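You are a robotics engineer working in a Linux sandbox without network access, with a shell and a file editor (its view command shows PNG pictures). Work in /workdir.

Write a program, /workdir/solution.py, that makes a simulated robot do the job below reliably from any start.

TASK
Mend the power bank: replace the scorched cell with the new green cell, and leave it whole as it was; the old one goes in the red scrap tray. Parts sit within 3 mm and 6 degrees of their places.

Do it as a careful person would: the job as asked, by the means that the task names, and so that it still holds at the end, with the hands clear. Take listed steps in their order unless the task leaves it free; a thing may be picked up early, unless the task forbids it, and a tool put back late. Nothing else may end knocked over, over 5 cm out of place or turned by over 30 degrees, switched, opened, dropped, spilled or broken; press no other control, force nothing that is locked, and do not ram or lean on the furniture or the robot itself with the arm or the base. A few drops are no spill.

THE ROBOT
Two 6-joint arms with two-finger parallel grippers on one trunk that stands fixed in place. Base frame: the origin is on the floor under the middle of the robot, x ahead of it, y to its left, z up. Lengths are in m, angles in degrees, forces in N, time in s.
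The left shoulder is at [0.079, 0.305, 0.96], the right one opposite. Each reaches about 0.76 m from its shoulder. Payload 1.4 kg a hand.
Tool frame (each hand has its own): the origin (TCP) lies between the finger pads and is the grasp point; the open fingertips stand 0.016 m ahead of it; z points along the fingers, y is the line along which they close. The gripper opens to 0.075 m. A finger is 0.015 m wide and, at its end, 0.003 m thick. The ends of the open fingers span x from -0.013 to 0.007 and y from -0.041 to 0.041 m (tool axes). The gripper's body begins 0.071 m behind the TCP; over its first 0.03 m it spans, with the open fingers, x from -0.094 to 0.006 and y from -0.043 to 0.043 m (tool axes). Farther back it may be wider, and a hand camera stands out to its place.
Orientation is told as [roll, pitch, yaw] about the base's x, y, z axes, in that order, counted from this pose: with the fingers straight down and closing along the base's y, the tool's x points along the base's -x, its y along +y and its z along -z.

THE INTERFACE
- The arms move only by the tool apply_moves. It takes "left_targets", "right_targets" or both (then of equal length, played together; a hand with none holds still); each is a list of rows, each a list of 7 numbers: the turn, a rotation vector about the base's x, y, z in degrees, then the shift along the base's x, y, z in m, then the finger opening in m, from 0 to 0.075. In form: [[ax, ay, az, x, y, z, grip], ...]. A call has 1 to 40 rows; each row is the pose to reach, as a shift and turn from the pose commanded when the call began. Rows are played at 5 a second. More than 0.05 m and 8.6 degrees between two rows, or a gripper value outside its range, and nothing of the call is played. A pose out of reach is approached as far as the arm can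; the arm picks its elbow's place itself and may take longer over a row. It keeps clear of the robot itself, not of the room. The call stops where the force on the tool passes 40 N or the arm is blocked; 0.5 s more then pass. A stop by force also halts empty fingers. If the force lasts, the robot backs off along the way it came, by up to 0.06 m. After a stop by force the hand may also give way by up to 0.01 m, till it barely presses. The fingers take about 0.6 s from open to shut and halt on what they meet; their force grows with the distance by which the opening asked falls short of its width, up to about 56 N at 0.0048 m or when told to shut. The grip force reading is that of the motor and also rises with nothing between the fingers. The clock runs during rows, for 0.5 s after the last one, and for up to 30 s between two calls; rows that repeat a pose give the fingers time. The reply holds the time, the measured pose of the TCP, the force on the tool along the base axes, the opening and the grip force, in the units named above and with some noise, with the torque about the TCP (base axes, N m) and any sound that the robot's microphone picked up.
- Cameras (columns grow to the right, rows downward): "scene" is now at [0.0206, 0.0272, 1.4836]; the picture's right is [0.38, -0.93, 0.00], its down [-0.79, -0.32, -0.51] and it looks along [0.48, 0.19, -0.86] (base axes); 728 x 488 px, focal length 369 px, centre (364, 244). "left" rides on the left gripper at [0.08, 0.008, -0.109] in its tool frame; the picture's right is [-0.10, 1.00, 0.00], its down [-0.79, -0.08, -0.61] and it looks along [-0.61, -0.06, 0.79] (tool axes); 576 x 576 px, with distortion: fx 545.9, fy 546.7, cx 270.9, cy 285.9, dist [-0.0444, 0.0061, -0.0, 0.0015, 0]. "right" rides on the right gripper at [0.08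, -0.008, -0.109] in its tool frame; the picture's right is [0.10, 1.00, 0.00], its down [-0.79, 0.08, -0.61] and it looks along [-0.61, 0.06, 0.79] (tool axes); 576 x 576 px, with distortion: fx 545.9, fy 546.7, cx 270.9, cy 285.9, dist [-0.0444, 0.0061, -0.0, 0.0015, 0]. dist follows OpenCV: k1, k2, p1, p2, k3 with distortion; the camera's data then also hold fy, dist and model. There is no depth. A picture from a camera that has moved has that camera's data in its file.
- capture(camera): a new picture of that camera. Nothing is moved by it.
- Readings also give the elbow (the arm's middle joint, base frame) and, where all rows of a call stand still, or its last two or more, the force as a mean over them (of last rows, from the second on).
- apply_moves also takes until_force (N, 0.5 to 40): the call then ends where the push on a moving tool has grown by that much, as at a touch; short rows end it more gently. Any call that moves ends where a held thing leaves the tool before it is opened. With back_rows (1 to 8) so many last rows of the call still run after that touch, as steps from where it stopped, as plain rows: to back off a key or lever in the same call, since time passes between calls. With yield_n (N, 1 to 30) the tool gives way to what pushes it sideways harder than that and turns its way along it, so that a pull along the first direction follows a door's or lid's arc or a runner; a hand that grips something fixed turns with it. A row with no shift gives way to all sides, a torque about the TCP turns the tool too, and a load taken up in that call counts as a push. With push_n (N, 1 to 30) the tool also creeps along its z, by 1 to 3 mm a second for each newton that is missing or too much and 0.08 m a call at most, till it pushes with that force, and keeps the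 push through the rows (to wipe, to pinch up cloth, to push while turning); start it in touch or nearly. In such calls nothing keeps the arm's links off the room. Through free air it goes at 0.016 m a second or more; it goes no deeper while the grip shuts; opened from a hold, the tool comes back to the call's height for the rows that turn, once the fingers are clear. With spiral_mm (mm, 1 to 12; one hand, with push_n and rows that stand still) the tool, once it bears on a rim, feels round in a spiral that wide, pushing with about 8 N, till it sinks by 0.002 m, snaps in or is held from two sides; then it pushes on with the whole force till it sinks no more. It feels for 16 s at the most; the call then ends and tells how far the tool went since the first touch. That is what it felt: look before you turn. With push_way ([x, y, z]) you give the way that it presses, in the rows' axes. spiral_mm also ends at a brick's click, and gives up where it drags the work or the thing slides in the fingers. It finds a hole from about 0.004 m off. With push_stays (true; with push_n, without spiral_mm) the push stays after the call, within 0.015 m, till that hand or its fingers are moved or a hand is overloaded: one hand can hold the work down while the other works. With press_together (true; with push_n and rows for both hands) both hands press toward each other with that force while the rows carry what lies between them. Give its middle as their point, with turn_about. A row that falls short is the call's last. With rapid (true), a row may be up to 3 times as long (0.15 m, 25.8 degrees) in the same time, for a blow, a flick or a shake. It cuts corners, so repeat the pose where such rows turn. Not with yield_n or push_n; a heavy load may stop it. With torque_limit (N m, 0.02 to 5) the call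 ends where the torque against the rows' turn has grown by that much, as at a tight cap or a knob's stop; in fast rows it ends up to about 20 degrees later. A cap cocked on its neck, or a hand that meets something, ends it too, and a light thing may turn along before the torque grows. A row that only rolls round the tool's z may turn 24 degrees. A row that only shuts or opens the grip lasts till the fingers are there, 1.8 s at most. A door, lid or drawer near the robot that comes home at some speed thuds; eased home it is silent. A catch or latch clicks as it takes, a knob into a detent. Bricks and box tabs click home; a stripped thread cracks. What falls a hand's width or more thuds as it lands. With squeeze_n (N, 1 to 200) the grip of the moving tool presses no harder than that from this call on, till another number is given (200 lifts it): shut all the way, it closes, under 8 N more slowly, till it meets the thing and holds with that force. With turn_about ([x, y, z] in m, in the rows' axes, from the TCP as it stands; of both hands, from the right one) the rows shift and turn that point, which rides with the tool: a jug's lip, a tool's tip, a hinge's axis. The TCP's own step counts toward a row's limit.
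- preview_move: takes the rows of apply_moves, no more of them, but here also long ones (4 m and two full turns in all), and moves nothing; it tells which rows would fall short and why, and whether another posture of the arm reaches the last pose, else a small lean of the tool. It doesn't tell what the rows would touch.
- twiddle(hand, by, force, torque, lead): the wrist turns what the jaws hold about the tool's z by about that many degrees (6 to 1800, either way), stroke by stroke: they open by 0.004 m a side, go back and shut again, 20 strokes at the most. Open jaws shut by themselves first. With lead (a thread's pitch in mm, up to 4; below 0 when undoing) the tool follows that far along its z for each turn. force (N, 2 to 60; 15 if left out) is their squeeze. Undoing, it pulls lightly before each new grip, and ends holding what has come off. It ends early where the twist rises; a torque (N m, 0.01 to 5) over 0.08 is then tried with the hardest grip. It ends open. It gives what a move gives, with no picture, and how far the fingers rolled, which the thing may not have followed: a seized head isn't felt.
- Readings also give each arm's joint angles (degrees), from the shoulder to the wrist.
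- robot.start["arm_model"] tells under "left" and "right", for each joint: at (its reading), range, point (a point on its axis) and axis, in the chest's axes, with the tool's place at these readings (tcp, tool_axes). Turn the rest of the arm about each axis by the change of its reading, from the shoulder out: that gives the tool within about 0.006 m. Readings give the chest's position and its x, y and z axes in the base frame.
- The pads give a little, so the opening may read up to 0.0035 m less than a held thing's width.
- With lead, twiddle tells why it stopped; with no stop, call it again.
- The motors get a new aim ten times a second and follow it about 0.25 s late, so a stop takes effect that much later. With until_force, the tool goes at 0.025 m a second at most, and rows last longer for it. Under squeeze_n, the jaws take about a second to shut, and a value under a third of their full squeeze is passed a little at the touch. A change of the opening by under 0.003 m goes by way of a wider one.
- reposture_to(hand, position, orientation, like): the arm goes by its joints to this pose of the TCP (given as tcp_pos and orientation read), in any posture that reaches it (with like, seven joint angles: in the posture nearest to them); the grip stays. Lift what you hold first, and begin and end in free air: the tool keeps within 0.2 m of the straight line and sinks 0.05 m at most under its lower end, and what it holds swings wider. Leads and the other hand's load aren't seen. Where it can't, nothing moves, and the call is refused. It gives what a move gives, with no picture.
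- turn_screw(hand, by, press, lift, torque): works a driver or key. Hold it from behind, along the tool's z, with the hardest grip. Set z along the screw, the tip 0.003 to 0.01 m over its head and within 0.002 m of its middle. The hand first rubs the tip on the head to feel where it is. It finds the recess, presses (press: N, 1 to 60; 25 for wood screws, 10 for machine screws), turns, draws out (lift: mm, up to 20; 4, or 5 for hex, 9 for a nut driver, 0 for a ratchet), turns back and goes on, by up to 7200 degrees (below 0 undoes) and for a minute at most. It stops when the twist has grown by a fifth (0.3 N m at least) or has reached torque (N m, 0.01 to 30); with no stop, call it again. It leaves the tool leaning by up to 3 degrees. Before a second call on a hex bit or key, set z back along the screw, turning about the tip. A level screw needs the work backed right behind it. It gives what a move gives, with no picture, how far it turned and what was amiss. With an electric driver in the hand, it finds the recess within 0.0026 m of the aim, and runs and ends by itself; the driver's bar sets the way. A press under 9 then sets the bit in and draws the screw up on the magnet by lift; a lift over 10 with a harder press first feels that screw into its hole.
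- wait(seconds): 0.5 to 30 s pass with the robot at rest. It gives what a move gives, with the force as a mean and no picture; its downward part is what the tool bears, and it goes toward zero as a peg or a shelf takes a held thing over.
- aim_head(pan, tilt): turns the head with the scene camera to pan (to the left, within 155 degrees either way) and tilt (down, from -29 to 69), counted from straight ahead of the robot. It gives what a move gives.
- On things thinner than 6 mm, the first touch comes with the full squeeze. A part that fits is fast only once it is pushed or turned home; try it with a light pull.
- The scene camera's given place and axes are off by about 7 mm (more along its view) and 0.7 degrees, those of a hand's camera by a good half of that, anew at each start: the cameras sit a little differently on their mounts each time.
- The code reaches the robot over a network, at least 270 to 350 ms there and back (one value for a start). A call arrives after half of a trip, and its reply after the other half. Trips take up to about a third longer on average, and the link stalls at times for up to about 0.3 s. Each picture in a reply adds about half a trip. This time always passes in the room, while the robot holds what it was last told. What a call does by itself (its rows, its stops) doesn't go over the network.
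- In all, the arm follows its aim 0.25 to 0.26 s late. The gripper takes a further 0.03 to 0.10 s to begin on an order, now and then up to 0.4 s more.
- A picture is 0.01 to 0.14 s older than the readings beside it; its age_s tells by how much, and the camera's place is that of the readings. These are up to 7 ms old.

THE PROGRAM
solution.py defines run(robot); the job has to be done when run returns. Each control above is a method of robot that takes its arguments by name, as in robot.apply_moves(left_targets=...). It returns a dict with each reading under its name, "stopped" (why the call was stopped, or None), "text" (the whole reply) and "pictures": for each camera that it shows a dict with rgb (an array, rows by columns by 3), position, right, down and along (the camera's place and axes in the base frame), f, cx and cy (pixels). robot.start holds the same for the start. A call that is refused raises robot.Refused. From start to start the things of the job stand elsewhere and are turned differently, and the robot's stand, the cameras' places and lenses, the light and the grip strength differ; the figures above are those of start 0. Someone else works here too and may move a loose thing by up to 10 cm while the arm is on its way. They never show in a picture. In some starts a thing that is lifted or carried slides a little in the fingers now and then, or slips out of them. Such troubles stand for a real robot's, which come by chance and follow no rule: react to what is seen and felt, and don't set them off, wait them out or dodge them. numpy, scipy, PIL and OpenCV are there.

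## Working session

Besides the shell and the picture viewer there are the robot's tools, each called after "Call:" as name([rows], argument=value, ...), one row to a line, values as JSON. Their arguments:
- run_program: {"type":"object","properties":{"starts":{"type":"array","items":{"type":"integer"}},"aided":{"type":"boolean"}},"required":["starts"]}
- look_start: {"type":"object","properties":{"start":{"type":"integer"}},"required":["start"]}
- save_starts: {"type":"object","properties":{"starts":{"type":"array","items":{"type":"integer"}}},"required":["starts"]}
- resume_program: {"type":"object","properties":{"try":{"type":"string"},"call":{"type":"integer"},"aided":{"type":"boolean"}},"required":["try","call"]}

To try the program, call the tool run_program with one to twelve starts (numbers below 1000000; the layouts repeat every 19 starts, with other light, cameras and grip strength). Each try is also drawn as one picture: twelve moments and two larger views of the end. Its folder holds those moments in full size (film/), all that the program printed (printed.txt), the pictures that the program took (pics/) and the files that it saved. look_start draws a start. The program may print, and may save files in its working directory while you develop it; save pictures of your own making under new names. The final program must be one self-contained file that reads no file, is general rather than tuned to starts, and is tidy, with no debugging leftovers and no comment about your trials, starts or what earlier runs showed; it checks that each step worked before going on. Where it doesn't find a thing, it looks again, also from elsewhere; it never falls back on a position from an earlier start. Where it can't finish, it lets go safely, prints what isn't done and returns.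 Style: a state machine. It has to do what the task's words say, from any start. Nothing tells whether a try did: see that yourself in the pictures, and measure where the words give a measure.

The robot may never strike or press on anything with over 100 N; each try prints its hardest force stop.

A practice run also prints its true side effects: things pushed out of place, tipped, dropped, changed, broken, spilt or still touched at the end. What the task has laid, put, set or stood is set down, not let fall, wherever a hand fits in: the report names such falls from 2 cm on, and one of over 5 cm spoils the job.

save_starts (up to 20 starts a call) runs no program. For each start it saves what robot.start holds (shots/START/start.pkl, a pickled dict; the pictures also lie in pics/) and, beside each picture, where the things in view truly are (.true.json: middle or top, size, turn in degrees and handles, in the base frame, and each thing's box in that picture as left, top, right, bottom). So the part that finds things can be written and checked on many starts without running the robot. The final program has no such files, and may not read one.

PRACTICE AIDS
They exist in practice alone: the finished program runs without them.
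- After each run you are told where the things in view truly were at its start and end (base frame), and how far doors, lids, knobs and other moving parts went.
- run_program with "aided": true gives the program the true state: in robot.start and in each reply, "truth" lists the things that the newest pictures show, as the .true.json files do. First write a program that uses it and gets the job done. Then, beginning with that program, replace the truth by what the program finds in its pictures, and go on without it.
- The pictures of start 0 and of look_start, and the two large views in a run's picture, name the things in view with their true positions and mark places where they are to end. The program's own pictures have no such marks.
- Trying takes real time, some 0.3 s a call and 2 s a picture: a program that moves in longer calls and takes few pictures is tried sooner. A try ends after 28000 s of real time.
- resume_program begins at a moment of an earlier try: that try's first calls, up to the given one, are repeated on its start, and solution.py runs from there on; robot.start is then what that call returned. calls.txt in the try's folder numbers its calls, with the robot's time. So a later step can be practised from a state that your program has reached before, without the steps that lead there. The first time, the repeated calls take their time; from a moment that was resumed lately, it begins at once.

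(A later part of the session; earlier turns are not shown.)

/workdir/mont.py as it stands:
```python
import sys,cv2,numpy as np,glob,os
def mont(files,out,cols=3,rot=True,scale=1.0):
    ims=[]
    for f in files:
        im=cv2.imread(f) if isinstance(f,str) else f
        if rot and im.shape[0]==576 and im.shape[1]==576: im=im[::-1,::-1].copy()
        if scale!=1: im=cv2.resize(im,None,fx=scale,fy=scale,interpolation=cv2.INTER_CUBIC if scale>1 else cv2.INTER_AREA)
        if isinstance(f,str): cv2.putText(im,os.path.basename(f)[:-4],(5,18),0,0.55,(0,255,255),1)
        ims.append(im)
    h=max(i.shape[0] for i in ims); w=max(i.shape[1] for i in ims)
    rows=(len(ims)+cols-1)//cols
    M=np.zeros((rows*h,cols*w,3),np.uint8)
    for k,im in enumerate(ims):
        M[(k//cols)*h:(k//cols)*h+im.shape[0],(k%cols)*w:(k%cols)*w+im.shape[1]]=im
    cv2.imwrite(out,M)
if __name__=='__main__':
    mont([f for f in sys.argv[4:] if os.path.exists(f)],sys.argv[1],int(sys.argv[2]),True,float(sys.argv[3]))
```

View /workdir/v/a.png

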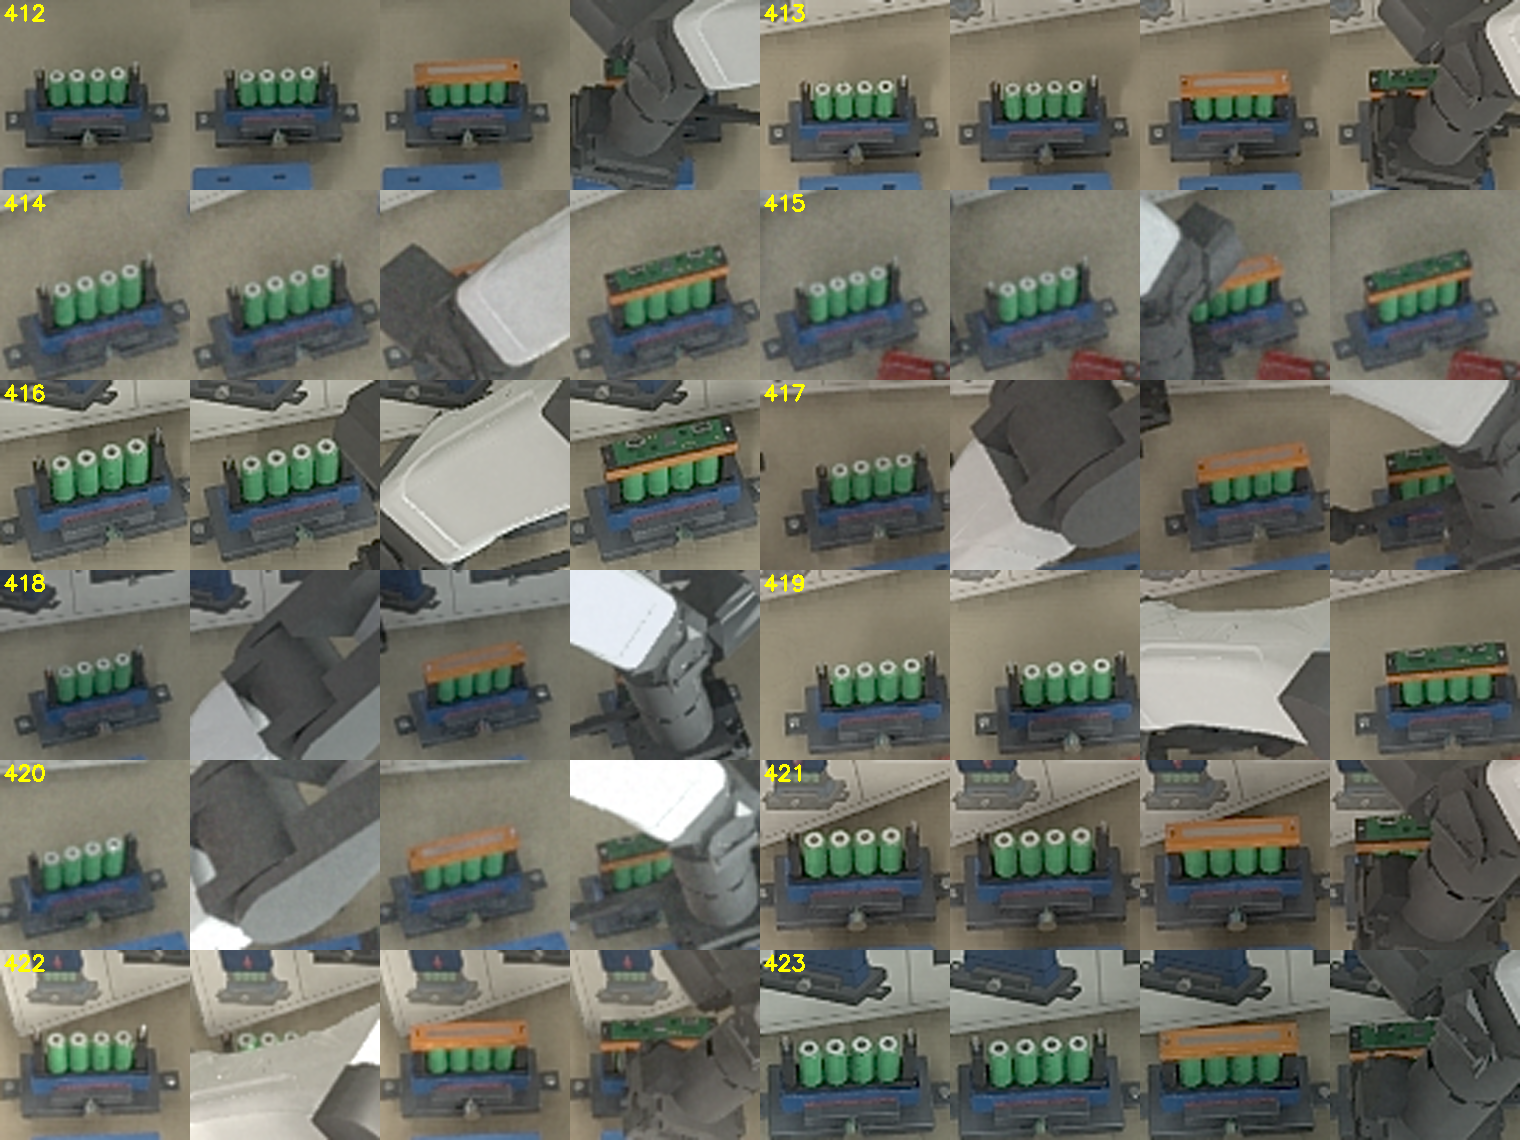

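```bash
cd /workdir && python mont.py v/c.png 5 0.5 $(ls runs/037_start418/pics/*t.png | tail -10); cat runs/021_*/printed.txt | sort | uniq -c | sort -rn | head -20; grep -L "is mended" runs/021_*/printed.txt
```

```text
     12 carry_over: there is no clear way for the left arm
     11 The power bank is mended.
      4 grasp: the fingers did not close well on the contact bridge
      1 grasp: the fingers did not close well on the charging board
      1 carry_over: the left arm was stopped in row 21 (left hand): the held thing left the tool; the commanded pose is now the measured one
      1 approach: the way is out of the left arm's reach
      1 Not done: putting the scorched cell in the scrap tray.
      1 Not done: putting the new cell in the power bank.
      1 Not done: putting the cover in the power bank.
      1 Not done: putting the contact bridge in the power bank.
      1 Not done: putting the charging board in the power bank.
runs/021_start110/printed.txt
```

View /workdir/v/b.png

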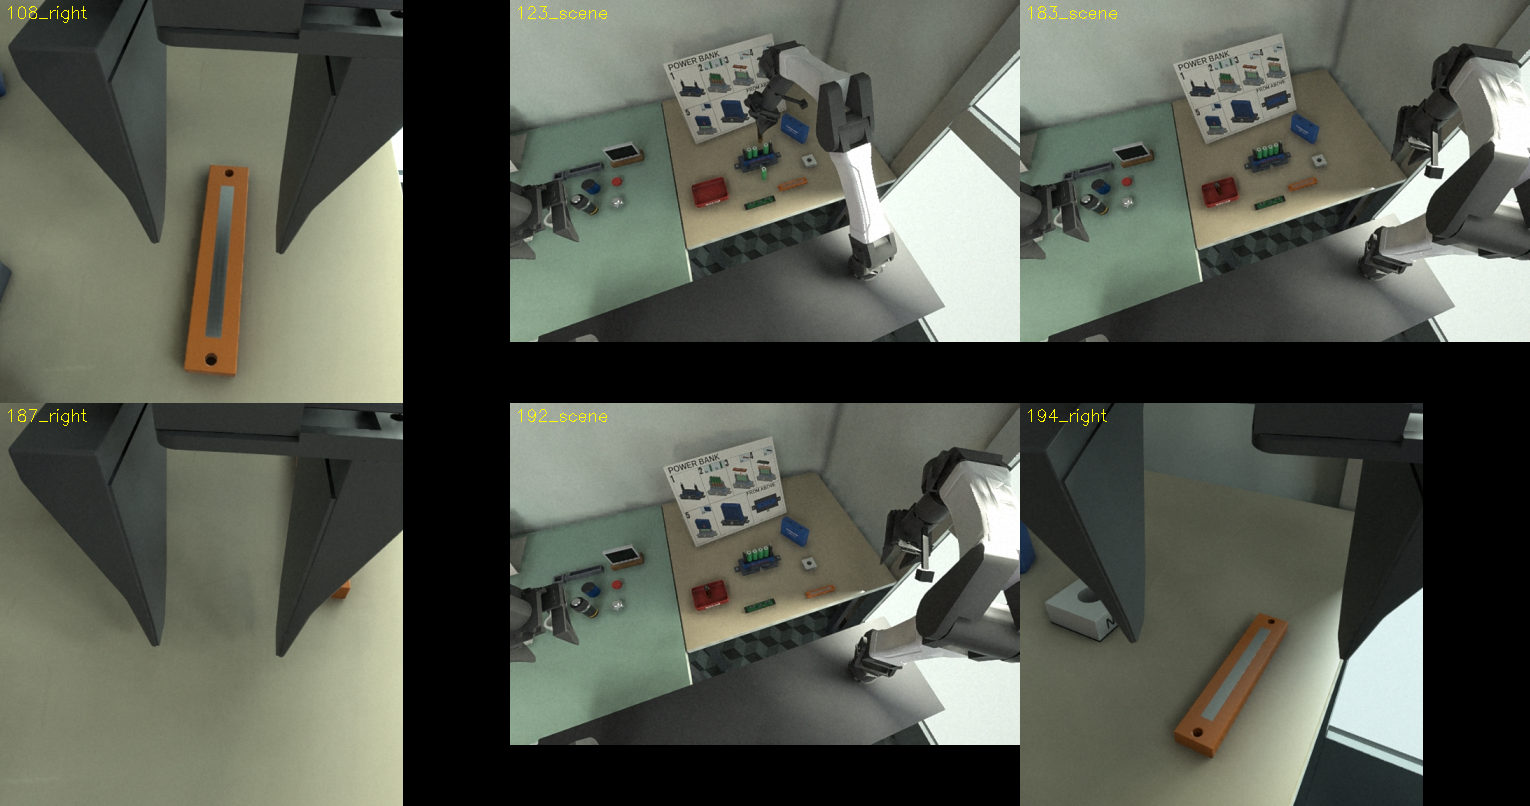

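View /workdir/v/c.png

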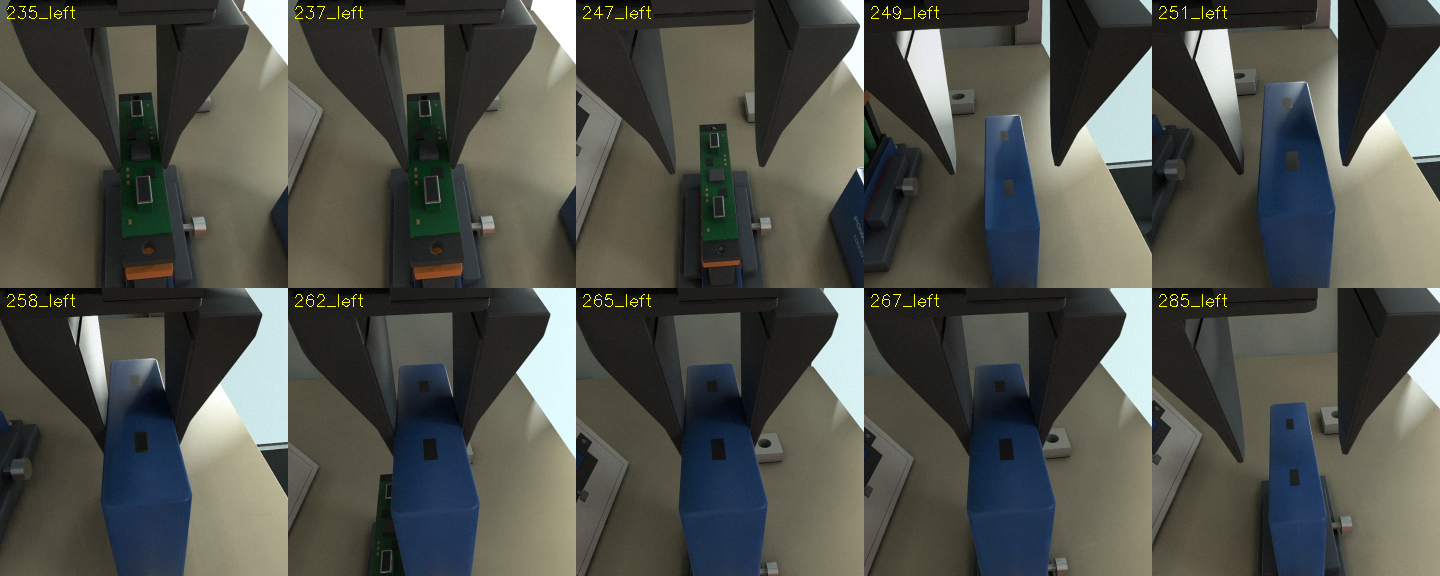

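```bash
cd /workdir && cmp solution.py old/final_037.py && echo same && grep -v "is mended" runs/{021,031,036,037}_*/printed.txt | uniq -c | sed 's#/printed.txt##' | cut -c1-170
```

```text
same
      1 runs/021_start100:grasp: the fingers did not close well on the contact bridge
      1 runs/021_start102:carry_over: the left arm was stopped in row 21 (left hand): the held thing left the tool; the commanded pose is now the measured one
      1 runs/021_start105:approach: the way is out of the left arm's reach
      1 runs/021_start106:grasp: the fingers did not close well on the contact bridge
      1 runs/021_start108:grasp: the fingers did not close well on the charging board
      2 runs/021_start108:grasp: the fingers did not close well on the contact bridge
     12 runs/021_start110:carry_over: there is no clear way for the left arm
      1 runs/021_start110:Not done: putting the scorched cell in the scrap tray.
      1 runs/021_start110:Not done: putting the new cell in the power bank.
      1 runs/021_start110:Not done: putting the contact bridge in the power bank.
      1 runs/021_start110:Not done: putting the charging board in the power bank.
      1 runs/021_start110:Not done: putting the cover in the power bank.
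      1 runs/031_start332:carry_over: the left arm was stopped in row 24 (left hand): the held thing left the tool; the commanded pose is now the measured one
      1 runs/031_start333:grasp: the fingers did not close well on the charging board
      1 runs/031_start333:insert: the cover is stuck on its guides
      1 runs/031_start334:line_up: the left arm was stopped in row 9 (left hand): the held thing left the tool; the commanded pose is now the measured one
      1 runs/031_start339:grasp: the fingers did not close well on the contact bridge
      1 runs/031_start339:approach: something holds the left arm back
      1 runs/031_start340:grasp: the fingers did not close well on the charging board
      1 runs/036_start402:grasp: the fingers did not close well on the contact bridge
      1 runs/037_start414:approach: the contact bridge is not where it was
```

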